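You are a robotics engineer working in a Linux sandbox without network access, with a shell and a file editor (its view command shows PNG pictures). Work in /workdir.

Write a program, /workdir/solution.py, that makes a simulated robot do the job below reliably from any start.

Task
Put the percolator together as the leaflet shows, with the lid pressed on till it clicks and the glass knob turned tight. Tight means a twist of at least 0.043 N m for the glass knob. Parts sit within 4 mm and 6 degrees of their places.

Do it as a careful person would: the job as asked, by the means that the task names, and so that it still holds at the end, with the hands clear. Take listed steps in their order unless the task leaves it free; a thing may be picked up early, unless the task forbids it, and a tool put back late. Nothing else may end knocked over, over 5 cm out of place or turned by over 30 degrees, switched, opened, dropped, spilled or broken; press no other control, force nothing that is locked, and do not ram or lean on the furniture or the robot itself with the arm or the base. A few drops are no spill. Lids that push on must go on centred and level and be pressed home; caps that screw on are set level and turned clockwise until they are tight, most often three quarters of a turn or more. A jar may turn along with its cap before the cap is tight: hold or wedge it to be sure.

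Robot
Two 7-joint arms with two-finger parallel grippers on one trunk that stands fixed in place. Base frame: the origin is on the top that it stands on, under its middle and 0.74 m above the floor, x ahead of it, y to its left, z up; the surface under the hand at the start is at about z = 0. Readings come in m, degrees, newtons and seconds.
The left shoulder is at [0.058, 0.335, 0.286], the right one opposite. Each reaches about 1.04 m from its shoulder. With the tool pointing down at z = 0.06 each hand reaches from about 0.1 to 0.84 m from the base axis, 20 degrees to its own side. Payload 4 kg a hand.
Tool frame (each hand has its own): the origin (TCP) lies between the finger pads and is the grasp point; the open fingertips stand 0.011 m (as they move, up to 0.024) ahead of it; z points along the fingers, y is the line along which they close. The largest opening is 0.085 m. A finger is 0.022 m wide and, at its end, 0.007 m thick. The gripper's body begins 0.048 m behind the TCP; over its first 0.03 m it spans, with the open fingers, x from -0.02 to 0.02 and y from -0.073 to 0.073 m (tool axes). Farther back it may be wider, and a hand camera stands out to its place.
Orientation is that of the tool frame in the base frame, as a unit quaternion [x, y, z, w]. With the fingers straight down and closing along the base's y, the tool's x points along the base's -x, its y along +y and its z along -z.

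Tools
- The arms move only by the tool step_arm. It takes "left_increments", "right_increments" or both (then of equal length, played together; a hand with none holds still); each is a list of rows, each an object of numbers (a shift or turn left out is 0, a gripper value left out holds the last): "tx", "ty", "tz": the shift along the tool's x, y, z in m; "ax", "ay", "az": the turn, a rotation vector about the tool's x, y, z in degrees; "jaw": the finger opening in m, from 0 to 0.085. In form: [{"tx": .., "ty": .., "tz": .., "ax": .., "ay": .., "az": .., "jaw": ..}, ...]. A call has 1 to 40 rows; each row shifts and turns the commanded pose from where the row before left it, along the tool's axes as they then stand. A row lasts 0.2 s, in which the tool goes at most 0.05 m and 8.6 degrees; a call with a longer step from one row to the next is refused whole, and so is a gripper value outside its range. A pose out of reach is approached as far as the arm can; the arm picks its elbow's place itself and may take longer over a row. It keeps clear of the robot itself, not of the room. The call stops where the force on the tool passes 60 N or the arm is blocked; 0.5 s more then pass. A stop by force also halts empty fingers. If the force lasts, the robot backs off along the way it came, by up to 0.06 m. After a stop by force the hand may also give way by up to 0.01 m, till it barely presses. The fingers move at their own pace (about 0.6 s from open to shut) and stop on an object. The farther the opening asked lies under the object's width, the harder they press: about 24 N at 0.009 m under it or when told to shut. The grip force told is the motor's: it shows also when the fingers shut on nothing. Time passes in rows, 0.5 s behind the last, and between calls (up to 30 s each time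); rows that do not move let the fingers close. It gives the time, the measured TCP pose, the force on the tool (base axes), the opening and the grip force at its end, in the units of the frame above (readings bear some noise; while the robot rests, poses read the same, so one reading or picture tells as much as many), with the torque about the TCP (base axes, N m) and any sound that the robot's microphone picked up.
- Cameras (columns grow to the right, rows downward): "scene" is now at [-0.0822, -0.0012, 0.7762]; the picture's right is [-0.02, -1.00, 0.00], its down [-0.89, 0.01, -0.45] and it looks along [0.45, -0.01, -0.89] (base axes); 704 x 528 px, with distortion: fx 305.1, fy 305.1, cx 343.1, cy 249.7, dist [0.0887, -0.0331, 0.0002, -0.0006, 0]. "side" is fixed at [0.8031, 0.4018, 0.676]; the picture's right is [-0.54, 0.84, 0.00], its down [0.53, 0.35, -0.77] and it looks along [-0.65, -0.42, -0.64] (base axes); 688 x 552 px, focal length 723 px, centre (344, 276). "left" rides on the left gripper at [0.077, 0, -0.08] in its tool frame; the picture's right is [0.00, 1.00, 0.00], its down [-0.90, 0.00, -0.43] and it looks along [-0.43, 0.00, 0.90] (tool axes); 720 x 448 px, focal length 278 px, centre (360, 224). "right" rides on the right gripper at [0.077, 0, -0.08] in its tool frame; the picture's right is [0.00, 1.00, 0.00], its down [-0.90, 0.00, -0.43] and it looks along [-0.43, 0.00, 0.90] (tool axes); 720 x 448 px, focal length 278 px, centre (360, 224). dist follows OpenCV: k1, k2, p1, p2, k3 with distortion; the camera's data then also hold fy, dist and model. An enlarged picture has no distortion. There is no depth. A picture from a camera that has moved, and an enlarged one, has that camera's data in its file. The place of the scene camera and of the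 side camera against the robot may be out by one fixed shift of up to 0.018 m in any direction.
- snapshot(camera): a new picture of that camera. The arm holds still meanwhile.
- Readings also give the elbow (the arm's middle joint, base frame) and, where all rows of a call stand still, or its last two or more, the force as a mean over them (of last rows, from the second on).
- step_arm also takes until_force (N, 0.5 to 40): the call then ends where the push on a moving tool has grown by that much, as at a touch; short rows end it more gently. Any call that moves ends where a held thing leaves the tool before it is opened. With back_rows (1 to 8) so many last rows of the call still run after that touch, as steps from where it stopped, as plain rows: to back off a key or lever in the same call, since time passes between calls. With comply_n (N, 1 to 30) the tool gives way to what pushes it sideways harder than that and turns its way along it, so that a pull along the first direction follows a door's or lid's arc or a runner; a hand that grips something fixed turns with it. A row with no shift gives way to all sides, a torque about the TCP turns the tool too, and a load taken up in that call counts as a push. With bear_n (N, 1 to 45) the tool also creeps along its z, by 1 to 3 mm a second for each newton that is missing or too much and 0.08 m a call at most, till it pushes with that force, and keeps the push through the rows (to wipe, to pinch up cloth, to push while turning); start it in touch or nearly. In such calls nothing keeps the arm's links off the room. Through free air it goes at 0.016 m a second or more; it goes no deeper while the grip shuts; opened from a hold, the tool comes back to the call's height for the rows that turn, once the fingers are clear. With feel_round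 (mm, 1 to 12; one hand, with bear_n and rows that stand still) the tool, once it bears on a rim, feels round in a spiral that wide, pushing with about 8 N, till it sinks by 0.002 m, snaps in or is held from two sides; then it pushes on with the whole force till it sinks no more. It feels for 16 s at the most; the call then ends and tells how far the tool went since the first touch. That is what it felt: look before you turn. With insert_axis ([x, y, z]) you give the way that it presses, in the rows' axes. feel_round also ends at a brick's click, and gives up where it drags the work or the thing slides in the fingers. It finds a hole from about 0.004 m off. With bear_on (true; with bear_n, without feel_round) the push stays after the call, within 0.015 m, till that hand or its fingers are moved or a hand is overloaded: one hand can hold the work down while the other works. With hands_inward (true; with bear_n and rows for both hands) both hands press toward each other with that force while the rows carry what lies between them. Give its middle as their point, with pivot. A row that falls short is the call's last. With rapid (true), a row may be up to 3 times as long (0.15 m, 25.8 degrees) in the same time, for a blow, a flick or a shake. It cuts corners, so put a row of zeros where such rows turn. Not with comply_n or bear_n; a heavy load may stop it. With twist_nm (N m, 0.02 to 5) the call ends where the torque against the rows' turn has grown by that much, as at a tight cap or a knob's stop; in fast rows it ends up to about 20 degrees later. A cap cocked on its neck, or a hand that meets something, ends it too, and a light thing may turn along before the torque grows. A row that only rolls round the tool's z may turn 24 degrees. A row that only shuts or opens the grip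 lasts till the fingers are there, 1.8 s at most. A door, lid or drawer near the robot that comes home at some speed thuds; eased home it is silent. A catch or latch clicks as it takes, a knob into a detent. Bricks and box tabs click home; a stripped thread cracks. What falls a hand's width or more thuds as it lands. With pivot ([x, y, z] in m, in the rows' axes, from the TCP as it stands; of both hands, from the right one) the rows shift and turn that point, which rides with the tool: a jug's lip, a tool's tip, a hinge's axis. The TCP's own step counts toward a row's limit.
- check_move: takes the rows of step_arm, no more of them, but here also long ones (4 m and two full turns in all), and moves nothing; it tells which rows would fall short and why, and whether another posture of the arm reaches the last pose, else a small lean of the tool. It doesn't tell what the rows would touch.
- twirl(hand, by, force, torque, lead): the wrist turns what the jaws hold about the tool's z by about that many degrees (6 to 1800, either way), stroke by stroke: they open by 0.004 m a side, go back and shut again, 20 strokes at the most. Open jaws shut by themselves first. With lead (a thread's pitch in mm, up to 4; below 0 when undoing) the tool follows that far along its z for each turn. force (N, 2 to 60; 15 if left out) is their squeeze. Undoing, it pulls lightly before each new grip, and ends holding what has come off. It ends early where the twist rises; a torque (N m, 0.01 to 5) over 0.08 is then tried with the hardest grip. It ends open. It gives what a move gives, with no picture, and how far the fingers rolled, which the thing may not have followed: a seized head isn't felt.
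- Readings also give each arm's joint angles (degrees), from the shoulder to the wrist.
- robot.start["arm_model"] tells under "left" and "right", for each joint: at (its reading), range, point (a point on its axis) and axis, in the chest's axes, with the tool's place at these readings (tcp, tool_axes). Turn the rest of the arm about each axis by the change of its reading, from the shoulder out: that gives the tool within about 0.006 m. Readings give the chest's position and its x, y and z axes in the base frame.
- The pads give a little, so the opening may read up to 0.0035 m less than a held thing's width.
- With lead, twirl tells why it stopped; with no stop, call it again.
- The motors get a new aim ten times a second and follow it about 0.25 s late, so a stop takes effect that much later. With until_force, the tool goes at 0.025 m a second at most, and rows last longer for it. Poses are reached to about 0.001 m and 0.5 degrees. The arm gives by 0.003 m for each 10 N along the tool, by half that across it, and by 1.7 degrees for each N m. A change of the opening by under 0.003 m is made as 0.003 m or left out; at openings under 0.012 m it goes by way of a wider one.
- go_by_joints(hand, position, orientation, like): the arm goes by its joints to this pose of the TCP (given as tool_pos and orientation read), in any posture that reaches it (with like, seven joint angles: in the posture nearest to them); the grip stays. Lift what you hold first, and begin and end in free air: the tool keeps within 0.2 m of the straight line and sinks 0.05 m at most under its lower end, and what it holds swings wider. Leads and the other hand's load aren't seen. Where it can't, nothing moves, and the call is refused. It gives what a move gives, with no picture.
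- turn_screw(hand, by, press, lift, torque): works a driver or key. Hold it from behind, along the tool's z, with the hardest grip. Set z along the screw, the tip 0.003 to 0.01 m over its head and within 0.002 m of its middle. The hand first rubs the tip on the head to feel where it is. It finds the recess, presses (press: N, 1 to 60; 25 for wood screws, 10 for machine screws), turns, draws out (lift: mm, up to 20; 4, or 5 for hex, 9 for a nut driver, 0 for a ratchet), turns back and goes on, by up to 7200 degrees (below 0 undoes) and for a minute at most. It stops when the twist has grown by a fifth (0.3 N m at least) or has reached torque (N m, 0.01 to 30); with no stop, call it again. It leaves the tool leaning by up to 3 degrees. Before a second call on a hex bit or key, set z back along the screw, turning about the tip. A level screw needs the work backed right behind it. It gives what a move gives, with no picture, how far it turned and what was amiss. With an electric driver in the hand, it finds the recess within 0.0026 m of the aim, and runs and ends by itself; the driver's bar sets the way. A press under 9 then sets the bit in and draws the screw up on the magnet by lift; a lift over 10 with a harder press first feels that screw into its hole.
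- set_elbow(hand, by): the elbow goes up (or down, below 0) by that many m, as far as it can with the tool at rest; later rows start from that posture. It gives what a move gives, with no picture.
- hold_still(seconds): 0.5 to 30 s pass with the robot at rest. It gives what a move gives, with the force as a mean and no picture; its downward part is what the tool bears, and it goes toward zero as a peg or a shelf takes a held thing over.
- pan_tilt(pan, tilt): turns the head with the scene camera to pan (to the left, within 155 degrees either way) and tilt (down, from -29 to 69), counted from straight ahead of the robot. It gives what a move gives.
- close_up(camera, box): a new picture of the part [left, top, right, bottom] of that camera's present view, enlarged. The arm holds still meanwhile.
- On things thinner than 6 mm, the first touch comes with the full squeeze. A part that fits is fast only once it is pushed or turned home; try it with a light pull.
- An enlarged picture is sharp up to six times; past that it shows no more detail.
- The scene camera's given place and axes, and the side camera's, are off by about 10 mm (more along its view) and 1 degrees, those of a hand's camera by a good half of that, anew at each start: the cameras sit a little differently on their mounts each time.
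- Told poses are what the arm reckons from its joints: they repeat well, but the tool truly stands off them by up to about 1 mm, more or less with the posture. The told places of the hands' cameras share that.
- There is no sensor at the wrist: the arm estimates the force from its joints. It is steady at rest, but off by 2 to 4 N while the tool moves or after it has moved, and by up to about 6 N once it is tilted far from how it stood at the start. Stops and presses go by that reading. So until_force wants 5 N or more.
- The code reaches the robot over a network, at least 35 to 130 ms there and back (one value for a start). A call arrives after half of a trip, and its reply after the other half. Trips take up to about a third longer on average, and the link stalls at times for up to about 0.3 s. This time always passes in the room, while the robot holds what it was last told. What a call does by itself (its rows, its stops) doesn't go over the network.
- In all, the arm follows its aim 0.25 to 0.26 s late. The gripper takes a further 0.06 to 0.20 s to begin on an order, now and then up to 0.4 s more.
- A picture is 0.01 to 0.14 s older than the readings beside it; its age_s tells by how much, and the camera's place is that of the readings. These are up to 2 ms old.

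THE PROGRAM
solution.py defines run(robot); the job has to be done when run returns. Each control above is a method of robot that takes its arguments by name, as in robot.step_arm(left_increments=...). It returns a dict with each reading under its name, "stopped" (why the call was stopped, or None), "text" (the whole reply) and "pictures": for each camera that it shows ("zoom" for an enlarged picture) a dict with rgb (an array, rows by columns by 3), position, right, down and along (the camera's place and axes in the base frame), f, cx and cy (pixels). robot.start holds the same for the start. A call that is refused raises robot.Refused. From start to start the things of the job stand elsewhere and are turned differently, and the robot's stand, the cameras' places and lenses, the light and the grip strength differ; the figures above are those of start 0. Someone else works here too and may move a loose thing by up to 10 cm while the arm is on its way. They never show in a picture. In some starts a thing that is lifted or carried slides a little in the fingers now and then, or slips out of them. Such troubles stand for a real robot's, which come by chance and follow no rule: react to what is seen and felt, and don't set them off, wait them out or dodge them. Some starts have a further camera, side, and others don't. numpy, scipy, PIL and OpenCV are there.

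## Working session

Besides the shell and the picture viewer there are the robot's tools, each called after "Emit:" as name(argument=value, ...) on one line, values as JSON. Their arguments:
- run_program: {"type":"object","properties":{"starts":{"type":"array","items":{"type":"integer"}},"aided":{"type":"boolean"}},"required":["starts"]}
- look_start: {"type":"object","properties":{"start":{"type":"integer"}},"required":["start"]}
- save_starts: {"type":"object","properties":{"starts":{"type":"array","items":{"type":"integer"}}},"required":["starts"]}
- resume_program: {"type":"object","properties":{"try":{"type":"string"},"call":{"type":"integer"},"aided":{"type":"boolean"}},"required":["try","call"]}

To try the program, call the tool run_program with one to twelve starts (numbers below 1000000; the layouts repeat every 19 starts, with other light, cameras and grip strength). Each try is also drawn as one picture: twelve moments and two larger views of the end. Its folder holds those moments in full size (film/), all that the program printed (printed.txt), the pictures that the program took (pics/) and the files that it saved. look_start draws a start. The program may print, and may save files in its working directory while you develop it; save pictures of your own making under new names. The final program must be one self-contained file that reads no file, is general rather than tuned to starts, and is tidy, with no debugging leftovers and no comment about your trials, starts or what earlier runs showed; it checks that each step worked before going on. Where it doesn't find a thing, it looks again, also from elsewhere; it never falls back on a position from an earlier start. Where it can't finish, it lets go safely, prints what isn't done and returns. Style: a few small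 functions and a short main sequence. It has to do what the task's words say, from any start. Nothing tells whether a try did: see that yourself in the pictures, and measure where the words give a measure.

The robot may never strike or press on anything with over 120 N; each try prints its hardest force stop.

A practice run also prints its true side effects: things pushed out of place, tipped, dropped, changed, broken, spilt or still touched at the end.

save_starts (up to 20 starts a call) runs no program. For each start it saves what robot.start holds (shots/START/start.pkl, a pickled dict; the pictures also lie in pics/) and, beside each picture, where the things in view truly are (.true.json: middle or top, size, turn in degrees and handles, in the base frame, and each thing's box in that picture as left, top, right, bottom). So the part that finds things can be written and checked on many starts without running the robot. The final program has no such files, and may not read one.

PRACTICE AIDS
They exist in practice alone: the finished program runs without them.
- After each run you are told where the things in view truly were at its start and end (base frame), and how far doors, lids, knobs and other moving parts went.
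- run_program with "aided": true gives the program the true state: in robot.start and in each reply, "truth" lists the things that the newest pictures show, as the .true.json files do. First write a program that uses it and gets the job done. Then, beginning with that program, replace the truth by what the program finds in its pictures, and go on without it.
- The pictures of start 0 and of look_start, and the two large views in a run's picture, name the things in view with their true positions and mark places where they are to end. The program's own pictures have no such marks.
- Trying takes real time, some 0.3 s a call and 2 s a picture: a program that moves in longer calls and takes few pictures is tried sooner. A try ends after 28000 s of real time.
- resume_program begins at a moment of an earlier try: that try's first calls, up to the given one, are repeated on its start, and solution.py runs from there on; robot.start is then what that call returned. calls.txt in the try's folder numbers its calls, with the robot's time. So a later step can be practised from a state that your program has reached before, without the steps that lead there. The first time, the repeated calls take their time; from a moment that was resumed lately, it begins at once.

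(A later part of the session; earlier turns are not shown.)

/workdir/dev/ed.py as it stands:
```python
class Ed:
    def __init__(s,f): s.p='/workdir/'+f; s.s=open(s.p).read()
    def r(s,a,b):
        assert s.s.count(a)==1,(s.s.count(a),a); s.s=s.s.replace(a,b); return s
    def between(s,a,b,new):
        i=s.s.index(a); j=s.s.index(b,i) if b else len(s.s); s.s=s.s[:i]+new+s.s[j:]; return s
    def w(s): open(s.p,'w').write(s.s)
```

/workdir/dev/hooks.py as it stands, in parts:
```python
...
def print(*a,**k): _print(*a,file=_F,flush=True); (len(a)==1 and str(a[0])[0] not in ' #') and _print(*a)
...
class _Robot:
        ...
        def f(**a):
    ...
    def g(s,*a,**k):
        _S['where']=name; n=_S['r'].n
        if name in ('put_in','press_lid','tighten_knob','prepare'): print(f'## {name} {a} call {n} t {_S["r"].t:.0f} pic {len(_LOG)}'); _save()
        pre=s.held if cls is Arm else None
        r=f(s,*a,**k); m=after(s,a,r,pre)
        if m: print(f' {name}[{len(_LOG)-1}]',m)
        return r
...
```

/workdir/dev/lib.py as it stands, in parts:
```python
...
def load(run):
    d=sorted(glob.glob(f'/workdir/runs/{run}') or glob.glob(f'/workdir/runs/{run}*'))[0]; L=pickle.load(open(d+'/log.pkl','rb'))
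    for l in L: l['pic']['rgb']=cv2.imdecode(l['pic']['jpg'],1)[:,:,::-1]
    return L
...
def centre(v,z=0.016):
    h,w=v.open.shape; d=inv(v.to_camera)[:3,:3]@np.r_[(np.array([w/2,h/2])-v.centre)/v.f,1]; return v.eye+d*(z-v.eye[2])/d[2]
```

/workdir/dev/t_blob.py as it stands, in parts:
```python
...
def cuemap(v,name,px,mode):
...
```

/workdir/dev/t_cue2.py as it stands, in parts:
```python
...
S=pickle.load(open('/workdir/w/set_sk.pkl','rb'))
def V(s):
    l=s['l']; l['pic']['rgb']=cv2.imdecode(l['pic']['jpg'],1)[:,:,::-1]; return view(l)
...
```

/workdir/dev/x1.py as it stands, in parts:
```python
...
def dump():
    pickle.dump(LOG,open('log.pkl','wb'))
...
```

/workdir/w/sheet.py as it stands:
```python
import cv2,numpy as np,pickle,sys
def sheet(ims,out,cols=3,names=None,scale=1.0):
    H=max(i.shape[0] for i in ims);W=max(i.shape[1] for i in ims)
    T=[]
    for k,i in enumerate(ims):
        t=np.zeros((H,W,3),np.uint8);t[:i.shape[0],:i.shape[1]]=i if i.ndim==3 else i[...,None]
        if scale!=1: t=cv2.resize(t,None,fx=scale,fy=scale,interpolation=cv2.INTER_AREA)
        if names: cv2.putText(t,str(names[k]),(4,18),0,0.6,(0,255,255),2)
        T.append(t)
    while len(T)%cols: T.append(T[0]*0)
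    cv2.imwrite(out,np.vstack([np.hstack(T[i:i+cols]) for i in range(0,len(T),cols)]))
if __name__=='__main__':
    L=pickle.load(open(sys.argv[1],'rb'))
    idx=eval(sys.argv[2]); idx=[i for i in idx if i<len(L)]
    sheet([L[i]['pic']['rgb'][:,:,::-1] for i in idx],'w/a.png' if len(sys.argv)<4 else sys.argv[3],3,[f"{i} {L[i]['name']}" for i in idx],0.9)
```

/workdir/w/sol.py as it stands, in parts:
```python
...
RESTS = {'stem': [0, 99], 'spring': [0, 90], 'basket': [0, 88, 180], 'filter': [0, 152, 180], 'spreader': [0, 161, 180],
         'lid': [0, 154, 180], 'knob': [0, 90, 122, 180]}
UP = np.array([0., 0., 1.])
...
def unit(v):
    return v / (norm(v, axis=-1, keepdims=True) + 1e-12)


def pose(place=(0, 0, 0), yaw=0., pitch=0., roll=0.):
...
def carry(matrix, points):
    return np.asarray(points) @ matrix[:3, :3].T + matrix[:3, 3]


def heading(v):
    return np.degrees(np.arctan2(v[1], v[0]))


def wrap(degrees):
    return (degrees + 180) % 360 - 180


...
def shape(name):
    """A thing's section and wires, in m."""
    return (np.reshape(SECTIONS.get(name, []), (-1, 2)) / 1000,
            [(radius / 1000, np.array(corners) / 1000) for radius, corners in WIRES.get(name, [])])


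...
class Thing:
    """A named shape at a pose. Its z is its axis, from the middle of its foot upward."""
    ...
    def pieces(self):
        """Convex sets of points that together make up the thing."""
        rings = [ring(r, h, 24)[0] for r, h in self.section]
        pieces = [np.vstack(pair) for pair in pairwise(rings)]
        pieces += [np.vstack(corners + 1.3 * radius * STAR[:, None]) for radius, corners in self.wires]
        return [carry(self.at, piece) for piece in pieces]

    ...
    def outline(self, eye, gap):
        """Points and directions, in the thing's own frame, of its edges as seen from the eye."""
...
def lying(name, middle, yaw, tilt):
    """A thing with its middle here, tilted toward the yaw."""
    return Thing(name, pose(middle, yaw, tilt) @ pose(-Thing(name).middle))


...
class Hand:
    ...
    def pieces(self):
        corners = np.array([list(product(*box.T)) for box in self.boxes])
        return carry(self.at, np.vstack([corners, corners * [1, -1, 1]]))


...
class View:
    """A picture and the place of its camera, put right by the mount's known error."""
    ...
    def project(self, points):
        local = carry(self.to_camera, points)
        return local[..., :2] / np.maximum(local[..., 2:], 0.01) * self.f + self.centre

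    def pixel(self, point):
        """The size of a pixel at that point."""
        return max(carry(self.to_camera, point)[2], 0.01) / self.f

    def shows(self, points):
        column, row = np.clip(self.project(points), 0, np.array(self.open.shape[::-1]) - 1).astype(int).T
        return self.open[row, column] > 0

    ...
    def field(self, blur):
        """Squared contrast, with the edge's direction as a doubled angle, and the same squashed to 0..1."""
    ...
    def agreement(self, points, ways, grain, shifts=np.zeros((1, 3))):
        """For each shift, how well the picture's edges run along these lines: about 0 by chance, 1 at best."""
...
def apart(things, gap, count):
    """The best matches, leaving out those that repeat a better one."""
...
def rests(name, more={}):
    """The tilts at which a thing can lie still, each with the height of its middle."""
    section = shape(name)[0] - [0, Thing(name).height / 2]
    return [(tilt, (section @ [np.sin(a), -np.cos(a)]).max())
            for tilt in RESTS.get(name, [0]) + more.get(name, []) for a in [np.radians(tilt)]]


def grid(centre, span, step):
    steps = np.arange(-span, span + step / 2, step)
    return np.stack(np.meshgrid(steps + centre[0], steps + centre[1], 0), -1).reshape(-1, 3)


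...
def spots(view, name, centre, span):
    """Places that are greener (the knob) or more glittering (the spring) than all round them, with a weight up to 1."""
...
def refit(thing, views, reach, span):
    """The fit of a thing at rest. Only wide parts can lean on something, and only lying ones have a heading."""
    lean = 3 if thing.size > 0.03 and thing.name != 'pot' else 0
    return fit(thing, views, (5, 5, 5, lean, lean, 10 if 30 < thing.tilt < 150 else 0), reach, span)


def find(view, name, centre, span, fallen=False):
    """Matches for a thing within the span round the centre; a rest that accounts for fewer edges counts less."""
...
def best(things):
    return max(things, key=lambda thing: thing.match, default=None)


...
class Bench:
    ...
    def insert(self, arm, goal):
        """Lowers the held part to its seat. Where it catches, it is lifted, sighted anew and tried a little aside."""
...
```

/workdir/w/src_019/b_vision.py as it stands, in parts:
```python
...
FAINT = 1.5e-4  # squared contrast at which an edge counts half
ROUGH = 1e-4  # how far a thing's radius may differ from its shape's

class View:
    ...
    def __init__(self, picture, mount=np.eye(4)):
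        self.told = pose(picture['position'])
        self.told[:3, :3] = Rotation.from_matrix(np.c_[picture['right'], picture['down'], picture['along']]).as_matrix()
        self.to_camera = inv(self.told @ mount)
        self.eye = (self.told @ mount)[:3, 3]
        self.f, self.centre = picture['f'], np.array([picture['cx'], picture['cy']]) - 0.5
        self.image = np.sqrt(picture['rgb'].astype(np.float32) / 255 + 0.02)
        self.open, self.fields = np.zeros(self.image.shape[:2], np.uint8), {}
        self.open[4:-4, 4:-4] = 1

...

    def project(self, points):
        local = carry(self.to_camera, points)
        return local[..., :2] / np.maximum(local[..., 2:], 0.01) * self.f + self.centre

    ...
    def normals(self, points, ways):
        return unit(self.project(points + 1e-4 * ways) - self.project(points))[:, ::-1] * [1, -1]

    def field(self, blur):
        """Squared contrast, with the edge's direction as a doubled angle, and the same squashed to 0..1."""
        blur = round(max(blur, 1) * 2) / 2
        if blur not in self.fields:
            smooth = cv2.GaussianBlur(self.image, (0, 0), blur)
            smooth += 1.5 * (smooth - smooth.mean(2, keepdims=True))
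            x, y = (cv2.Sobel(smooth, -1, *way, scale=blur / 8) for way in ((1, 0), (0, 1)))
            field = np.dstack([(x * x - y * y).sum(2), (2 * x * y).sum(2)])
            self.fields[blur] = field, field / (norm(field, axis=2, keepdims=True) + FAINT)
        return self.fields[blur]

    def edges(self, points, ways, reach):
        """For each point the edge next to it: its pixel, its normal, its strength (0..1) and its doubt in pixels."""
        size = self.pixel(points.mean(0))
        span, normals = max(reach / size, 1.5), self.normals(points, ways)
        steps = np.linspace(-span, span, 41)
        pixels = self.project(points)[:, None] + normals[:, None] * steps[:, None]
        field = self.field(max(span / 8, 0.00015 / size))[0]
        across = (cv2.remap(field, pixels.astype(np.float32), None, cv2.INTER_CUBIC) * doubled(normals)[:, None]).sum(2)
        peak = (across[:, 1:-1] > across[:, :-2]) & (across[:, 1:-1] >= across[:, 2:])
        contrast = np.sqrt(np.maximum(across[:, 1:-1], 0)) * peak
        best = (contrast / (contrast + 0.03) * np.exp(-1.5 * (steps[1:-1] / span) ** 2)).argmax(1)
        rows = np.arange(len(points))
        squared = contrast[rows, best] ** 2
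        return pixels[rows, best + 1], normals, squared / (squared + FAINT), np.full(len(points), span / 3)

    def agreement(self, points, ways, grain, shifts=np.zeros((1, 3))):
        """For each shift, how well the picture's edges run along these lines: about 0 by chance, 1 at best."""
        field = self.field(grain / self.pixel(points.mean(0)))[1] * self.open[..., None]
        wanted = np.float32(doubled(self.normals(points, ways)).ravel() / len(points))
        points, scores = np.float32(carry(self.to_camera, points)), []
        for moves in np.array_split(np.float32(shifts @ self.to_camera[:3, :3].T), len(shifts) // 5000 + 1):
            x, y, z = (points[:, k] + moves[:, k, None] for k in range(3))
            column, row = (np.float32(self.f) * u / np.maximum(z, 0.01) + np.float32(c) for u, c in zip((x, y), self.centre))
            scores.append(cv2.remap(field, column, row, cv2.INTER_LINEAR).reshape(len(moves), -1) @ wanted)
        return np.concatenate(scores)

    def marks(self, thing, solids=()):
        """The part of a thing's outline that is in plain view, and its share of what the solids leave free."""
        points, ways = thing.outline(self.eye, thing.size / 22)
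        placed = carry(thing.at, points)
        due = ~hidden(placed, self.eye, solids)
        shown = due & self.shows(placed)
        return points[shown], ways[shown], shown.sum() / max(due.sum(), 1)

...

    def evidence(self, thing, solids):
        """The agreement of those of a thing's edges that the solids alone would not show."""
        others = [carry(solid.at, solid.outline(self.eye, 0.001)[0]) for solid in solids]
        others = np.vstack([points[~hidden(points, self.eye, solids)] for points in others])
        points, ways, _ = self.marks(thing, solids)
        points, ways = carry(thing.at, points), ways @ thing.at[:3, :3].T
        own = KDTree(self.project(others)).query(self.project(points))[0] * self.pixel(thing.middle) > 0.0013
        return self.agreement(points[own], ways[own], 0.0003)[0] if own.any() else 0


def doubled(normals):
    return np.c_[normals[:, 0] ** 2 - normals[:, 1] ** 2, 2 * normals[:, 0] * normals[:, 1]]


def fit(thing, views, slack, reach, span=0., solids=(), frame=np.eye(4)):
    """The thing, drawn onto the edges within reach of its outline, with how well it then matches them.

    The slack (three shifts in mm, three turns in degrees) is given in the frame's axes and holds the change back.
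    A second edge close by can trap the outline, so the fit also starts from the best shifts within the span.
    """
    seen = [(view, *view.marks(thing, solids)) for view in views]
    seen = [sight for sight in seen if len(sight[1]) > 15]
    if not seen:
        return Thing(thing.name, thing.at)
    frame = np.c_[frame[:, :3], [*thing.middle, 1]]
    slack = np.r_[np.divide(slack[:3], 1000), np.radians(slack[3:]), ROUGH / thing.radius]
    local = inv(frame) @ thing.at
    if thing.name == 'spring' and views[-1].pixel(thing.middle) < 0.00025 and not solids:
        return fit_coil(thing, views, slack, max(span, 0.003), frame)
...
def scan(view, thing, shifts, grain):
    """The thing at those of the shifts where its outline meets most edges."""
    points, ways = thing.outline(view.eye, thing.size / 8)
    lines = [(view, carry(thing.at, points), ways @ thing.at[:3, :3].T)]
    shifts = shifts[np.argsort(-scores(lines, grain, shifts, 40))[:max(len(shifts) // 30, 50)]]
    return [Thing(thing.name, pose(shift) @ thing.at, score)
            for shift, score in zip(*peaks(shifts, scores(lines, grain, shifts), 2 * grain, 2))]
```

```bash
cd /workdir/dev && export OMP_NUM_THREADS=1 OPENBLAS_NUM_THREADS=1; cat > t_blob2.py <<'E'
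from t_blob import *
def cands(v,name,place,mode):
    step=Thing(name).size/20
    P=(grid(place,40*step,step)+UP*place[2]).reshape(81,81,3)
    cue=cv2.remap(cuemap(v,name,v.pixel(place),mode),np.float32(v.project(P)),None,cv2.INTER_LINEAR,borderMode=cv2.BORDER_REPLICATE)
    op=cv2.remap(v.open,np.float32(v.project(P)),None,cv2.INTER_NEAREST)>0
    cue[~op]=np.median(cue)
    out=[]
    for tilt,h in rests(name):
        F=[]
        for yaw in range(0,360,10) if 1<tilt<179 else [0]:
            t=lying(name,(*place[:2],0.004+h),yaw,tilt); m=np.zeros((57,57),np.uint8)
            for p in t.pieces():
                q=v.eye+(p-v.eye)*(place[2]-v.eye[2])/(p[:,2:]-v.eye[2])
                cv2.fillConvexPoly(m,cv2.convexHull((((q-place)[:,:2]/step+28)*16).astype(np.int32)),255,cv2.LINE_8,4)
            _,sc,_,at=cv2.minMaxLoc(cv2.matchTemplate(cue,cv2.GaussianBlur(np.float32(m),(0,0),0.8),cv2.TM_CCOEFF_NORMED))
            F.append(Thing(name,pose([*((np.array(at)-12)*step),0])@t.at,sc))
        out+=apart(F,Thing(name).height,3 if name=='knob' else 1)
    return out
def variant(v,gain,tint):
    w=copy(v); w.fields={}; d=unit(np.float32([-0.7,1,-0.3])); im=v.image
    w.image=np.float32(gain*(im+tint*(im@d)[...,None]*d)); return w
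if __name__=='__main__':
  name='knob'; VAR=[(1,0),(2,0),(3,0),(1,2),(2,1),(2,2)]; out=[]
  for s in [s for s in S if s['name']==name and s['kind']!='scene'][int(sys.argv[1])::2]:
    v=V(s); sp=[p for w,p in spots(v,name,s['c'],0.015) if norm((p-s['c'])[:2])<0.02]
    C=cands(v,name,sp[0],0); rec=dict(run=s['run'],i=s['i'],kind=s['kind'],tilt=s['tilt'],yaw=s['yaw'],c=s['c'],eye=v.eye,ncc=[c.match for c in C],len=[len(c.outline(v.eye,c.size/22)[0]) for c in C],C=[c.at for c in C])
    for var in VAR:
        w=variant(v,*var); F=[refit(c,[w],c.size/30,c.size/12) for c in C]; rec[var]=[(f.match,f.at) for f in F]
    out.append(rec)
  pickle.dump(out,open(f'/workdir/w/kb{sys.argv[1]}.pkl','wb'))
E
time (python3 t_blob2.py 0 & python3 t_blob2.py 1; wait)
cat > t_blob3.py <<'E'
from lib import *
R=pickle.load(open('/workdir/w/kb0.pkl','rb'))+pickle.load(open('/workdir/w/kb1.pkl','rb'))
def right(r,at):
    t=Thing('knob',at); tt=min(RESTS['knob'],key=lambda x:abs(x-r['tilt']))
    return abs(t.tilt-tt)<1 and (tt in(0,180) or abs(wrap(heading(t.axis)-r['yaw']-90))<25)
for var in [(1,0),(2,0),(3,0),(1,2),(2,1),(2,2)]:
  for k,p in ((0,.5),(0,0),(3,.5),(6,.5),(3,0)):
    o=f'{var} k{k} p{p}'
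    for kind in('close','wide'):
      for ly in (0,1):
        M=[];G=[]
        for r in R:
            if r['kind']!=kind or (30<r['tilt']<150)!=ly: continue
            n=np.array(r['ncc']); sc=np.array([m for m,_ in r[var]])*(np.array(r['len'])/max(r['len']))**p*np.exp(k*(n-n.max())); ok=np.array([right(r,a) for _,a in r[var]])
            G.append(sc[ok].max(initial=0)); M.append(G[-1]-sc[~ok].max())
        o+=f' |{kind}{ly} bad {np.sum(np.array(M)<0)}/{len(M)} m {np.min(G):.2f} mg {np.min(M):.2f} {np.median(M):.2f}'
    print(o)
E
python3 t_blob3.py
```

```text
(1, 0) k0 p0.5 |close0 bad 0/32 m 0.37 mg 0.12 0.19 |close1 bad 8/8 m 0.00 mg -0.55 -0.17 |wide0 bad 2/42 m 0.30 mg -0.01 0.07 |wide1 bad 8/8 m 0.00 mg -0.42 -0.25
(1, 0) k0 p0 |close0 bad 0/32 m 0.43 mg 0.16 0.23 |close1 bad 8/8 m 0.00 mg -0.55 -0.16 |wide0 bad 0/42 m 0.33 mg 0.03 0.10 |wide1 bad 8/8 m 0.00 mg -0.42 -0.27
(1, 0) k3 p0.5 |close0 bad 0/32 m 0.35 mg 0.12 0.19 |close1 bad 8/8 m 0.00 mg -0.55 -0.17 |wide0 bad 2/42 m 0.26 mg -0.02 0.07 |wide1 bad 8/8 m 0.00 mg -0.41 -0.25
(1, 0) k6 p0.5 |close0 bad 0/32 m 0.32 mg 0.12 0.18 |close1 bad 8/8 m 0.00 mg -0.55 -0.17 |wide0 bad 2/42 m 0.23 mg -0.06 0.07 |wide1 bad 8/8 m 0.00 mg -0.41 -0.25
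(1, 0) k3 p0 |close0 bad 0/32 m 0.40 mg 0.16 0.23 |close1 bad 8/8 m 0.00 mg -0.55 -0.16 |wide0 bad 1/42 m 0.29 mg -0.01 0.10 |wide1 bad 8/8 m 0.00 mg -0.42 -0.27
(2, 0) k0 p0.5 |close0 bad 0/32 m 0.50 mg 0.14 0.23 |close1 bad 8/8 m 0.00 mg -0.61 -0.22 |wide0 bad 3/42 m 0.41 mg -0.02 0.08 |wide1 bad 8/8 m 0.00 mg -0.45 -0.33
(2, 0) k0 p0 |close0 bad 0/32 m 0.57 mg 0.18 0.28 |close1 bad 8/8 m 0.00 mg -0.61 -0.22 |wide0 bad 0/42 m 0.45 mg 0.02 0.12 |wide1 bad 8/8 m 0.00 mg -0.48 -0.34
(2, 0) k3 p0.5 |close0 bad 0/32 m 0.47 mg 0.15 0.23 |close1 bad 8/8 m 0.00 mg -0.61 -0.22 |wide0 bad 5/42 m 0.36 mg -0.04 0.07 |wide1 bad 8/8 m 0.00 mg -0.45 -0.33
(2, 0) k6 p0.5 |close0 bad 0/32 m 0.42 mg 0.16 0.23 |close1 bad 8/8 m 0.00 mg -0.61 -0.22 |wide0 bad 5/42 m 0.31 mg -0.08 0.07 |wide1 bad 8/8 m 0.00 mg -0.45 -0.33
(2, 0) k3 p0 |close0 bad 0/32 m 0.53 mg 0.20 0.28 |close1 bad 8/8 m 0.00 mg -0.61 -0.21 |wide0 bad 1/42 m 0.39 mg -0.02 0.11 |wide1 bad 8/8 m 0.00 mg -0.48 -0.34
(3, 0) k0 p0.5 |close0 bad 0/32 m 0.55 mg 0.14 0.24 |close1 bad 8/8 m 0.00 mg -0.63 -0.24 |wide0 bad 4/42 m 0.44 mg -0.03 0.08 |wide1 bad 8/8 m 0.00 mg -0.47 -0.35
(3, 0) k0 p0 |close0 bad 0/32 m 0.62 mg 0.19 0.30 |close1 bad 8/8 m 0.00 mg -0.63 -0.23 |wide0 bad 0/42 m 0.49 mg 0.01 0.13 |wide1 bad 8/8 m 0.00 mg -0.52 -0.37
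(3, 0) k3 p0.5 |close0 bad 0/32 m 0.52 mg 0.16 0.24 |close1 bad 8/8 m 0.00 mg -0.63 -0.24 |wide0 bad 5/42 m 0.39 mg -0.05 0.07 |wide1 bad 8/8 m 0.00 mg -0.47 -0.35
(3, 0) k6 p0.5 |close0 bad 0/32 m 0.46 mg 0.16 0.24 |close1 bad 8/8 m 0.00 mg -0.63 -0.24 |wide0 bad 5/42 m 0.34 mg -0.09 0.06 |wide1 bad 8/8 m 0.00 mg -0.47 -0.35
(3, 0) k3 p0 |close0 bad 0/32 m 0.58 mg 0.21 0.31 |close1 bad 8/8 m 0.00 mg -0.63 -0.22 |wide0 bad 2/42 m 0.43 mg -0.02 0.12 |wide1 bad 8/8 m 0.00 mg -0.52 -0.37
(1, 2) k0 p0.5 |close0 bad 0/32 m 0.42 mg 0.15 0.21 |close1 bad 8/8 m 0.00 mg -0.57 -0.20 |wide0 bad 3/42 m 0.37 mg -0.01 0.08 |wide1 bad 8/8 m 0.00 mg -0.45 -0.31
(1, 2) k0 p0 |close0 bad 0/32 m 0.48 mg 0.19 0.26 |close1 bad 8/8 m 0.00 mg -0.57 -0.20 |wide0 bad 1/42 m 0.41 mg -0.05 0.12 |wide1 bad 8/8 m 0.00 mg -0.45 -0.33
(1, 2) k3 p0.5 |close0 bad 0/32 m 0.39 mg 0.16 0.21 |close1 bad 8/8 m 0.00 mg -0.57 -0.20 |wide0 bad 5/42 m 0.32 mg -0.03 0.08 |wide1 bad 8/8 m 0.00 mg -0.44 -0.31
(1, 2) k6 p0.5 |close0 bad 0/32 m 0.35 mg 0.16 0.20 |close1 bad 8/8 m 0.00 mg -0.57 -0.20 |wide0 bad 5/42 m 0.29 mg -0.06 0.08 |wide1 bad 8/8 m 0.00 mg -0.44 -0.31
(1, 2) k3 p0 |close0 bad 0/32 m 0.44 mg 0.19 0.26 |close1 bad 8/8 m 0.00 mg -0.57 -0.19 |wide0 bad 1/42 m 0.36 mg -0.05 0.12 |wide1 bad 8/8 m 0.00 mg -0.45 -0.33
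(2, 1) k0 p0.5 |close0 bad 0/32 m 0.52 mg 0.16 0.24 |close1 bad 8/8 m 0.00 mg -0.62 -0.24 |wide0 bad 2/42 m 0.44 mg -0.00 0.08 |wide1 bad 8/8 m 0.00 mg -0.47 -0.36
(2, 1) k0 p0 |close0 bad 0/32 m 0.59 mg 0.21 0.30 |close1 bad 8/8 m 0.00 mg -0.62 -0.23 |wide0 bad 0/42 m 0.48 mg 0.02 0.13 |wide1 bad 8/8 m 0.00 mg -0.53 -0.38
(2, 1) k3 p0.5 |close0 bad 0/32 m 0.49 mg 0.16 0.24 |close1 bad 8/8 m 0.00 mg -0.62 -0.23 |wide0 bad 2/42 m 0.38 mg -0.04 0.08 |wide1 bad 8/8 m 0.00 mg -0.47 -0.36
(2, 1) k6 p0.5 |close0 bad 0/32 m 0.44 mg 0.16 0.24 |close1 bad 8/8 m 0.00 mg -0.62 -0.23 |wide0 bad 4/42 m 0.34 mg -0.08 0.08 |wide1 bad 8/8 m 0.00 mg -0.47 -0.36
(2, 1) k3 p0 |close0 bad 0/32 m 0.55 mg 0.21 0.30 |close1 bad 8/8 m 0.00 mg -0.62 -0.22 |wide0 bad 1/42 m 0.43 mg -0.01 0.12 |wide1 bad 8/8 m 0.00 mg -0.53 -0.38
(2, 2) k0 p0.5 |close0 bad 0/32 m 0.53 mg 0.17 0.25 |close1 bad 8/8 m 0.00 mg -0.62 -0.25 |wide0 bad 3/42 m 0.46 mg -0.05 0.10 |wide1 bad 8/8 m 0.00 mg -0.49 -0.38
(2, 2) k0 p0 |close0 bad 0/32 m 0.60 mg 0.22 0.30 |close1 bad 8/8 m 0.00 mg -0.62 -0.23 |wide0 bad 2/42 m 0.51 mg -0.07 0.14 |wide1 bad 8/8 m 0.00 mg -0.54 -0.41
(2, 2) k3 p0.5 |close0 bad 0/32 m 0.50 mg 0.17 0.25 |close1 bad 8/8 m 0.00 mg -0.62 -0.24 |wide0 bad 5/42 m 0.41 mg -0.07 0.09 |wide1 bad 8/8 m 0.00 mg -0.49 -0.38
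(2, 2) k6 p0.5 |close0 bad 0/32 m 0.45 mg 0.16 0.24 |close1 bad 8/8 m 0.00 mg -0.62 -0.24 |wide0 bad 5/42 m 0.36 mg -0.09 0.09 |wide1 bad 8/8 m 0.00 mg -0.49 -0.38
(2, 2) k3 p0 |close0 bad 0/32 m 0.56 mg 0.22 0.30 |close1 bad 8/8 m 0.00 mg -0.62 -0.22 |wide0 bad 3/42 m 0.45 mg -0.07 0.14 |wide1 bad 8/8 m 0.00 mg -0.54 -0.41
real	1m55.944s
user	3m46.508s
sys	0m2.877s
```

```bash
cd /workdir/dev && export OMP_NUM_THREADS=1 OPENBLAS_NUM_THREADS=1; sed -i "s/r\['yaw'\]-90/r['yaw']+90/; s/for k,p in ((0,.5),(0,0),(3,.5),(6,.5),(3,0))/for k,p in ((0,.5),(0,0),(5,0))/" t_blob3.py; cat >> t_blob3.py <<'E'
for r in R:
    if 30<r['tilt']<150: print(r['run'],r['i'],r['kind'],r['tilt'],r['yaw'],' '.join(f"{'*'*int(right(r,a))}{Thing('knob',a).tilt:.0f}/{heading(a[:,2]):.0f}:{m:.2f},{n:.2f}" for (m,a),n in zip(r[(2,1)],r['ncc'])))
E
python3 t_blob3.py
```

```text
(1, 0) k0 p0.5 |close0 bad 0/32 m 0.37 mg 0.12 0.19 |close1 bad 0/8 m 0.23 mg 0.00 0.11 |wide0 bad 2/42 m 0.30 mg -0.01 0.07 |wide1 bad 4/8 m 0.19 mg -0.12 -0.01
(1, 0) k0 p0 |close0 bad 0/32 m 0.43 mg 0.16 0.23 |close1 bad 0/8 m 0.26 mg 0.03 0.09 |wide0 bad 0/42 m 0.33 mg 0.03 0.10 |wide1 bad 4/8 m 0.22 mg -0.13 -0.01
(1, 0) k5 p0 |close0 bad 0/32 m 0.37 mg 0.16 0.23 |close1 bad 0/8 m 0.26 mg 0.03 0.10 |wide0 bad 1/42 m 0.27 mg -0.03 0.10 |wide1 bad 4/8 m 0.21 mg -0.15 -0.00
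(2, 0) k0 p0.5 |close0 bad 0/32 m 0.50 mg 0.14 0.23 |close1 bad 0/8 m 0.32 mg 0.02 0.15 |wide0 bad 3/42 m 0.41 mg -0.02 0.08 |wide1 bad 4/8 m 0.25 mg -0.18 -0.01
(2, 0) k0 p0 |close0 bad 0/32 m 0.57 mg 0.18 0.28 |close1 bad 0/8 m 0.37 mg 0.05 0.12 |wide0 bad 0/42 m 0.45 mg 0.02 0.12 |wide1 bad 4/8 m 0.28 mg -0.19 -0.02
(2, 0) k5 p0 |close0 bad 0/32 m 0.49 mg 0.20 0.28 |close1 bad 0/8 m 0.35 mg 0.04 0.12 |wide0 bad 3/42 m 0.36 mg -0.05 0.11 |wide1 bad 4/8 m 0.28 mg -0.20 -0.02
(3, 0) k0 p0.5 |close0 bad 0/32 m 0.55 mg 0.14 0.24 |close1 bad 0/8 m 0.37 mg 0.02 0.16 |wide0 bad 4/42 m 0.44 mg -0.03 0.08 |wide1 bad 4/8 m 0.27 mg -0.20 -0.02
(3, 0) k0 p0 |close0 bad 0/32 m 0.62 mg 0.19 0.30 |close1 bad 0/8 m 0.42 mg 0.06 0.11 |wide0 bad 0/42 m 0.49 mg 0.01 0.13 |wide1 bad 5/8 m 0.31 mg -0.22 -0.03
(3, 0) k5 p0 |close0 bad 0/32 m 0.54 mg 0.21 0.31 |close1 bad 0/8 m 0.40 mg 0.04 0.10 |wide0 bad 3/42 m 0.39 mg -0.06 0.11 |wide1 bad 5/8 m 0.30 mg -0.23 -0.03
(1, 2) k0 p0.5 |close0 bad 0/32 m 0.42 mg 0.15 0.21 |close1 bad 0/8 m 0.29 mg 0.01 0.13 |wide0 bad 3/42 m 0.37 mg -0.01 0.08 |wide1 bad 5/8 m 0.24 mg -0.13 -0.04
(1, 2) k0 p0 |close0 bad 0/32 m 0.48 mg 0.19 0.26 |close1 bad 0/8 m 0.33 mg 0.05 0.13 |wide0 bad 1/42 m 0.41 mg -0.05 0.12 |wide1 bad 5/8 m 0.27 mg -0.15 -0.04
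(1, 2) k5 p0 |close0 bad 0/32 m 0.41 mg 0.19 0.25 |close1 bad 0/8 m 0.32 mg 0.05 0.12 |wide0 bad 4/42 m 0.33 mg -0.05 0.12 |wide1 bad 5/8 m 0.26 mg -0.16 -0.03
(2, 1) k0 p0.5 |close0 bad 0/32 m 0.52 mg 0.16 0.24 |close1 bad 0/8 m 0.36 mg 0.02 0.16 |wide0 bad 2/42 m 0.44 mg -0.00 0.08 |wide1 bad 4/8 m 0.27 mg -0.20 -0.03
(2, 1) k0 p0 |close0 bad 0/32 m 0.59 mg 0.21 0.30 |close1 bad 0/8 m 0.40 mg 0.06 0.13 |wide0 bad 0/42 m 0.48 mg 0.02 0.13 |wide1 bad 4/8 m 0.30 mg -0.22 -0.04
(2, 1) k5 p0 |close0 bad 0/32 m 0.51 mg 0.21 0.30 |close1 bad 0/8 m 0.39 mg 0.06 0.14 |wide0 bad 3/42 m 0.39 mg -0.05 0.12 |wide1 bad 4/8 m 0.30 mg -0.23 -0.03
(2, 2) k0 p0.5 |close0 bad 0/32 m 0.53 mg 0.17 0.25 |close1 bad 0/8 m 0.37 mg 0.02 0.16 |wide0 bad 3/42 m 0.46 mg -0.05 0.10 |wide1 bad 5/8 m 0.29 mg -0.19 -0.06
(2, 2) k0 p0 |close0 bad 0/32 m 0.60 mg 0.22 0.30 |close1 bad 0/8 m 0.42 mg 0.06 0.12 |wide0 bad 2/42 m 0.51 mg -0.07 0.14 |wide1 bad 5/8 m 0.33 mg -0.20 -0.07
(2, 2) k5 p0 |close0 bad 0/32 m 0.52 mg 0.21 0.31 |close1 bad 0/8 m 0.40 mg 0.05 0.12 |wide0 bad 4/42 m 0.41 mg -0.07 0.13 |wide1 bad 5/8 m 0.31 mg -0.22 -0.05
019_start6 91 wide 122 33.0 0/0:0.61,0.87 90/129:0.21,0.87 90/-50:0.27,0.86 90/40:0.33,0.86 122/123:0.40,0.86 *122/-48:0.41,0.86 122/24:0.26,0.82 180/0:0.43,0.87
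019_start6 93 close 122 33.0 0/0:0.30,0.87 90/50:0.33,0.89 90/-151:0.22,0.88 90/-70:0.17,0.87 *122/-48:0.61,0.89 122/122:0.25,0.87 122/-132:0.15,0.85 180/0:0.27,0.88
019_start6 95 close 92 29.0 0/0:0.26,0.97 *90/-60:0.62,0.98 90/-160:0.21,0.96 90/29:0.29,0.95 122/-70:0.26,0.95 122/111:0.22,0.95 122/9:0.18,0.93 180/0:0.27,0.97
022_start10 97 close 92 1.0 0/0:0.33,0.96 *90/-90:0.40,0.96 90/20:0.16,0.95 90/90:0.27,0.95 122/-91:0.34,0.96 122/91:0.31,0.95 122/169:0.20,0.92 180/0:0.25,0.96
022_start10 100 close 92 1.0 0/0:0.27,0.96 *90/-90:0.53,0.96 90/90:0.43,0.95 90/-2:0.25,0.95 122/-90:0.35,0.95 122/90:0.30,0.95 122/-1:0.11,0.91 180/0:0.20,0.96
022_start10 102 close 92 1.0 0/0:0.33,0.96 *90/-91:0.41,0.96 90/9:0.18,0.95 90/180:0.19,0.95 122/-91:0.32,0.96 122/88:0.31,0.95 122/179:0.20,0.92 180/0:0.23,0.96
022_start10 123 wide 92 1.0 0/0:0.26,0.93 *90/-89:0.37,0.94 90/52:0.21,0.92 90/130:0.10,0.92 122/-93:0.32,0.92 122/58:0.17,0.92 122/-169:0.28,0.91 180/0:0.30,0.93
022_start10 158 close 92 1.0 0/0:0.23,0.97 *90/-90:0.54,0.97 90/90:0.41,0.96 90/-179:0.24,0.95 122/-93:0.37,0.96 122/92:0.26,0.96 122/0:0.15,0.92 180/0:0.19,0.97
019_start6 92 close 122 33.0 0/0:0.46,0.89 90/130:0.16,0.88 90/-50:0.28,0.88 90/39:0.24,0.88 122/131:0.29,0.87 *122/-49:0.59,0.87 122/-128:0.19,0.83 180/0:0.37,0.89
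019_start6 94 wide 92 29.0 0/0:0.35,0.96 *90/-60:0.47,0.96 90/-160:0.30,0.95 90/79:0.23,0.95 122/-60:0.43,0.94 122/111:0.31,0.94 122/19:0.33,0.92 180/0:0.46,0.97
022_start10 96 wide 92 1.0 0/0:0.53,0.95 *90/-89:0.30,0.95 90/19:0.30,0.94 90/171:0.32,0.94 122/-92:0.26,0.95 122/93:0.36,0.94 122/171:0.30,0.92 180/0:0.35,0.95
022_start10 99 wide 92 1.0 0/0:0.40,0.95 *90/-91:0.41,0.95 90/99:0.22,0.94 90/3:0.31,0.94 122/-95:0.48,0.94 122/90:0.33,0.94 122/2:0.23,0.91 180/0:0.34,0.95
022_start10 101 wide 92 1.0 0/0:0.47,0.95 *90/-90:0.31,0.94 90/10:0.29,0.94 90/172:0.39,0.94 122/-89:0.25,0.95 122/88:0.36,0.94 122/178:0.30,0.91 180/0:0.38,0.95
022_start10 117 wide 92 1.0 0/0:0.32,0.95 *90/-91:0.40,0.95 90/48:0.14,0.95 90/-171:0.25,0.93 122/-94:0.25,0.95 122/108:0.31,0.95 122/1:0.26,0.92 180/0:0.27,0.95
022_start10 157 wide 92 1.0 0/0:0.36,0.96 *90/-90:0.43,0.96 90/91:0.35,0.95 90/178:0.24,0.94 122/-93:0.43,0.95 122/94:0.33,0.95 122/8:0.24,0.92 180/0:0.31,0.96
022_start10 310 close 92 1.0 0/0:0.34,0.97 90/90:0.38,0.97 *90/-91:0.54,0.97 90/171:0.21,0.95 122/90:0.32,0.97 122/-71:0.20,0.96 122/-150:0.12,0.94 180/0:0.30,0.97
```

```bash
cd /workdir/dev && export OMP_NUM_THREADS=1 OPENBLAS_NUM_THREADS=1; cat > t_coil.py <<'E'
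from t_blob2 import *
from multiprocessing import Pool
def energy(self,points,grain,shifts,faint):
    f=norm(self.field(grain/self.pixel(points.mean(0)))[0],axis=2); f=f/(f+faint)*self.open
    P=self.project(np.float32(points[None]+shifts[:,None])).astype(np.float32)
    return np.concatenate([cv2.remap(f,p,None,cv2.INTER_LINEAR).mean(1) for p in np.array_split(P,len(P)//20000+1)])
def make(mode,faint):
  def enclosure(self,thing,shifts):
    points,ways=thing.outline(self.eye,thing.size/10); ringp=abs(ways[:,2])<0.5
    points,ways=carry(thing.at,points),ways@thing.at[:3,:3].T
    pixels=np.float32(self.project(points)); hull=cv2.convexHull(pixels)
    rim=np.array([cv2.pointPolygonTest(hull,p,True) for p in pixels.tolist()])<1e-4/self.pixel(thing.middle)
    out=unit(np.cross(ways,self.eye-points)); out*=np.sign(((points-thing.middle)*out).sum(1,keepdims=True))
    sh=self.shows(points)
    A=lambda gap,ch:self.agreement((points+gap*out)[ch&sh],ways[ch&sh],0.00015,shifts) if (ch&sh).any() else np.zeros(len(shifts))
    E=lambda gap,ch:energy(self,(points+gap*out)[ch&sh],0.00015,shifts,faint) if (ch&sh).any() else np.zeros(len(shifts))
    if mode==0: return .7*A(0,rim)+.35*A(0,~rim)-.35*A(.0006,rim)-.35*A(.0012,rim)
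    if mode==1: return .7*A(0,rim&ringp)+.35*A(0,~rim&ringp)-.35*E(.0006,rim)-.35*E(.0012,rim)
    if mode==2: return .5*A(0,rim&ringp)+.5*A(0,~rim&ringp)-.35*E(.0006,rim)-.35*E(.0012,rim)
    if mode==3: return .3*A(0,rim&ringp)+.4*A(0,~rim&ringp)+.3*E(-.0003,rim)-.3*E(.0006,rim)-.3*E(.0012,rim)
    if mode==4: return .5*A(0,ringp)+.5*E(-.0003,rim)-.3*E(.0006,rim)-.3*E(.0012,rim)
  return enclosure
VAR=eval(sys.argv[1])
def one(k):
    s=S[k]; v=V(s); sp=[p for w,p in spots(v,'spring',s['c'],0.015) if norm((p-s['c'])[:2])<0.02]
    if not sp or v.pixel(s['c'])>0.00025: return None
    C=cands(v,'spring',sp[0],5); ly=s['tilt']>30; R=[]
    for var in VAR:
        View.enclosure=make(*var); F=[refit(c,[v],0.0004,0.001) for c in C]; r=F[int(ly)]; e=r.middle-s['c']; ray=unit(s['c']-v.eye)
        R.append([ly,r.match,F[1-int(ly)].match,norm(e-ray*(e@ray))*1e3,e@ray*1e3,abs((heading(r.axis)-s['yaw'])%180-90) if ly else 0,C[int(ly)].match-C[1-int(ly)].match])
    return R
if __name__=='__main__':
  with Pool(2) as p: R=np.array([r for r in p.map(one,[k for k,s in enumerate(S) if s['name']=='spring' and s['kind']=='close']) if r],float)
  for j,var in enumerate(VAR):
    o=str(var)
    for ly in (0,1):
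        x=R[R[:,j,0]==ly,j]; o+=f' |{len(x)} m {np.median(x[:,1]):.2f} min {x[:,1].min():.2f} wrong max {x[:,2].max():.2f} mg {np.min(x[:,1]-x[:,2]):.2f} e {np.median(x[:,3]):.1f} {x[:,3].max():.1f} d {np.median(x[:,4]):.1f}±{x[:,4].std():.1f} y {x[:,5].max():.0f}'
    print(o)
E
time python3 t_coil.py "[(0,0),(1,1.5e-4),(1,1e-3),(2,1e-3),(3,1e-3),(3,4e-4),(4,1e-3)]"
```

```text
(0, 0) |44 m 0.60 min 0.43 wrong max 0.37 mg 0.20 e 0.8 2.1 d -3.2±1.5 y 0 |12 m 0.41 min 0.29 wrong max 0.35 mg 0.04 e 1.2 2.9 d -2.0±3.0 y 3
(1, 0.00015) |44 m 0.46 min 0.35 wrong max 0.27 mg 0.26 e 0.8 2.1 d -2.9±1.5 y 0 |12 m 0.25 min 0.14 wrong max 0.20 mg 0.19 e 1.7 2.9 d -0.1±1.2 y 3
(1, 0.001) |44 m 0.62 min 0.53 wrong max 0.40 mg 0.26 e 0.8 2.1 d -1.9±1.6 y 0 |12 m 0.43 min 0.31 wrong max 0.34 mg 0.20 e 1.3 2.9 d -0.1±1.2 y 3
(2, 0.001) |44 m 0.55 min 0.46 wrong max 0.30 mg 0.28 e 0.8 2.1 d -1.8±1.5 y 0 |12 m 0.39 min 0.29 wrong max 0.27 mg 0.20 e 1.5 2.8 d -0.4±1.3 y 3
(3, 0.001) |44 m 0.51 min 0.42 wrong max 0.32 mg 0.20 e 0.8 2.1 d -3.0±1.5 y 0 |12 m 0.41 min 0.35 wrong max 0.30 mg 0.15 e 1.2 2.8 d -1.6±1.4 y 3
(3, 0.0004) |44 m 0.49 min 0.41 wrong max 0.31 mg 0.21 e 0.8 2.0 d -3.1±1.3 y 0 |12 m 0.39 min 0.32 wrong max 0.28 mg 0.15 e 1.2 2.8 d -1.8±2.0 y 3
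(4, 0.001) |44 m 0.49 min 0.37 wrong max 0.34 mg 0.15 e 1.0 2.6 d -2.1±2.9 y 0 |12 m 0.43 min 0.37 wrong max 0.32 mg 0.15 e 1.2 2.9 d -2.5±2.1 y 3
real	5m7.390s
user	8m14.542s
sys	0m49.354s
```

```bash
cd /workdir && python3 - <<'E'
import sys; sys.path.insert(0,'/workdir/dev')
from ed import Ed
e=Ed('src/b_vision.py')
e.r("""        self.open, self.fields = np.zeros(self.image.shape[:2], np.uint8), {}
""","""        self.open, self.fields, self.gain = np.zeros(self.image.shape[:2], np.uint8), {}, 1
""")
e.r("""    def project(self, points):""","""    def suited(self, name):
        \"\"\"A copy of the view in which the faint edges of the glass knob count as much as those of other things.\"\"\"
        view = copy(self)
        view.gain = 3 if name == 'knob' else 1
        return view

    def project(self, points):""")
e.between("    def field(self, blur):","    def edges(",'''    def field(self, blur):
        """Squared contrast, with the edge's direction as a doubled angle, and the same squashed to 0..1."""
        key = blur, gain = round(max(blur, 1) * 2) / 2, self.gain
        if key not in self.fields:
            smooth = cv2.GaussianBlur(self.image, (0, 0), blur)
            smooth += 1.5 * (smooth - smooth.mean(2, keepdims=True))
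            x, y = (cv2.Sobel(smooth, -1, *way, scale=gain * blur / 8) for way in ((1, 0), (0, 1)))
            field = np.dstack([(x * x - y * y).sum(2), (2 * x * y).sum(2)])
            self.fields[key] = field, field / (norm(field, axis=2, keepdims=True) + FAINT)
        return self.fields[key]

''')
e.between("    def agreement(","    def marks(",'''    def sample(self, image, weights, points, shifts):
        """For each shift, the weighted sum of the image's values at the points."""
        points, sums = np.float32(carry(self.to_camera, points)), []
        for moves in np.array_split(np.float32(shifts @ self.to_camera[:3, :3].T), len(shifts) // 5000 + 1):
            x, y, z = (points[:, k] + moves[:, k, None] for k in range(3))
            column, row = (self.f * u / np.maximum(z, 0.01) + c for u, c in zip((x, y), self.centre.tolist()))
            sums.append(cv2.remap(image, column, row, cv2.INTER_LINEAR).reshape(len(moves), -1) @ np.float32(weights))
        return np.concatenate(sums)

    def agreement(self, points, ways, grain, shifts=np.zeros((1, 3))):
        """For each shift, how well the picture's edges run along these lines: about 0 by chance, 1 at best."""
        field = self.field(grain / self.pixel(points.mean(0)))[1] * self.open[..., None]
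        return self.sample(field, doubled(self.normals(points, ways)).ravel() / len(points), points, shifts)

''')
e.between("    def enclosure(","    def evidence(",'''    def enclosure(self, coil, shifts):
        """For each shift, the agreement of a coil's rings, the outermost above all, less the strong edges just outside it."""
        points, ways = coil.outline(self.eye, coil.size / 10)
        points, rings, ways = carry(coil.at, points), abs(ways[:, 2]) < 0.5, ways @ coil.at[:3, :3].T
        pixels, size = np.float32(self.project(points)), self.pixel(coil.middle)
        hull = cv2.convexHull(pixels)
        rim = np.array([cv2.pointPolygonTest(hull, pixel, True) for pixel in pixels.tolist()]) < 1e-4 / size
        out = unit(np.cross(ways, self.eye - points))
        out *= np.sign(((points - coil.middle) * out).sum(1, keepdims=True))
        outside = np.vstack([(points + gap * out)[rim] for gap in (0.0006, 0.0012)])
        contrast = norm(self.field(0.00015 / size)[0], axis=2) * self.open
        score = self.sample(contrast / (contrast + STRONG), np.full(len(outside), -0.7 / len(outside)), outside, shifts)
        for weight, some in ((0.7, rim), (0.35, ~rim)):
            if (some := some & rings & self.shows(points)).any():
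                score += weight * self.agreement(points[some], ways[some], 0.00015, shifts)
        return score

''')
e.r("ROUGH = 1e-4","STRONG = 2e-3  # the same for edges as strong as those of bright wire\nROUGH = 1e-4")
e.r("self.f, self.centre = picture['f'],","self.f, self.centre = float(picture['f']),")
e.r("    seen = [(view, *view.marks(thing, solids)) for view in views]","    seen = [(view.suited(thing.name), *view.marks(thing, solids)) for view in views]")
e.r("    lines = [(view, carry(thing.at, points), ways @ thing.at[:3, :3].T)]","    lines = [(view.suited(thing.name), carry(thing.at, points), ways @ thing.at[:3, :3].T)]")
e.w()
E
cd dev; export OMP_NUM_THREADS=1 OPENBLAS_NUM_THREADS=1; cat > t_small.py <<'E'
from t_cue2 import *
from multiprocessing import Pool
def right(s,t):
    tt=min(RESTS[t.name],key=lambda x:abs(x-(s['tilt'] if t.name=='knob' else min(s['tilt'],180-s['tilt']))))
    d=abs(wrap(heading(t.axis)-s['yaw']+90))
    return abs(t.tilt-tt)<1 and (tt in(0,180) or d<25 or (t.name=='spring' and d>155))
def one(k):
    s=S[k]; v=V(s); t0=time.time(); F=find(v,s['name'],s['c']+[.003,-.004,0],0.015,True); ray=unit(s['c']-v.eye)
    perp=lambda t:norm(np.cross(t.middle-s['c'],ray))
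    lim=0.03 if s['kind']=='scene' else 0.006
    G=[t for t in F if right(s,t) and perp(t)<lim]; g=best(G); b=best(t for t in F if t not in G)
    return dict(k=k,kind=s['kind'],ly=30<s['tilt']<150,g=g.match if g else 0,b=b.match if b else 0,e=perp(g)*1e3 if g else np.nan,d=(g.middle-s['c'])@ray*1e3 if g else np.nan,t=time.time()-t0,run=s['run'],i=s['i'],tilt=s['tilt'],bt=b and round(b.tilt))
if __name__=='__main__':
  name=sys.argv[1]; kinds=sys.argv[2].split(',')
  for a in sys.argv[3:]: exec(a,sol.__dict__)
  with Pool(2) as p: R=p.map(one,[k for k,s in enumerate(S) if s['name']==name and s['kind'] in kinds],1)
  for kind in kinds:
    for ly in (0,1):
        X=[r for r in R if r['kind']==kind and r['ly']==ly]
        if not X: continue
        a=lambda k:np.array([r[k] for r in X],float)
        print(kind,ly,len(X),f"bad {(a('g')<=a('b')).sum()} good med {np.median(a('g')):.2f} min {a('g').min():.2f} best min {np.maximum(a('g'),a('b')).min():.2f} wrong max {a('b').max():.2f} margin min {(a('g')-a('b')).min():.2f} e {np.nanmedian(a('e')):.1f} {np.nanmax(a('e')):.1f} d {np.nanmedian(a('d')):.1f}±{np.nanstd(a('d')):.1f} t {a('t').mean():.1f}")
        if kind=='close':
          for r in X:
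            if r['g']-r['b']<0.05 or r['g']<0.35: print('     ',r['run'],r['i'],r['tilt'],round(r['g'],2),round(r['b'],2),r['bt'])
E
time python3 t_small.py knob close,wide; time python3 t_small.py spring close
```

```text
close 0 32 bad 0 good med 0.65 min 0.33 best min 0.33 wrong max 0.49 margin min 0.11 e 0.5 1.0 d 2.9±1.4 t 0.9
      022_start1 88 0 0.33 0.22 180
close 1 8 bad 2 good med 0.55 min 0.00 best min 0.33 wrong max 0.43 margin min -0.37 e 1.2 1.7 d 1.0±1.0 t 0.8
      022_start10 97 92 0 0.37 0
      022_start10 102 92 0 0.33 0
wide 0 42 bad 9 good med 0.54 min 0.36 best min 0.36 wrong max 0.59 margin min -0.06 e 0.7 3.5 d 4.4±2.2 t 0.7
wide 1 8 bad 6 good med 0.00 min 0.00 best min 0.33 wrong max 0.55 margin min -0.55 e 2.3 2.6 d 2.6±0.9 t 0.8
close 0 44 bad 0 good med 0.64 min 0.14 best min 0.14 wrong max 0.37 margin min 0.02 e 0.8 2.1 d -1.9±2.0 t 1.7
      017_start4 42 0 0.14 0.12 90
      022_start12 38 0 0.33 0.19 90
close 1 13 bad 2 good med 0.44 min 0.22 best min 0.24 wrong max 0.33 margin min -0.07 e 2.2 5.2 d -1.0±3.2 t 1.5
      022_start10 40 90 0.25 0.33 0
      022_start11 50 90 0.34 0.19 0
      022_start5 51 90 0.22 0.24 90
real	0m36.760s
user	1m10.150s
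sys	0m1.385s

real	0m48.887s
user	1m21.536s
sys	0m13.765s
```

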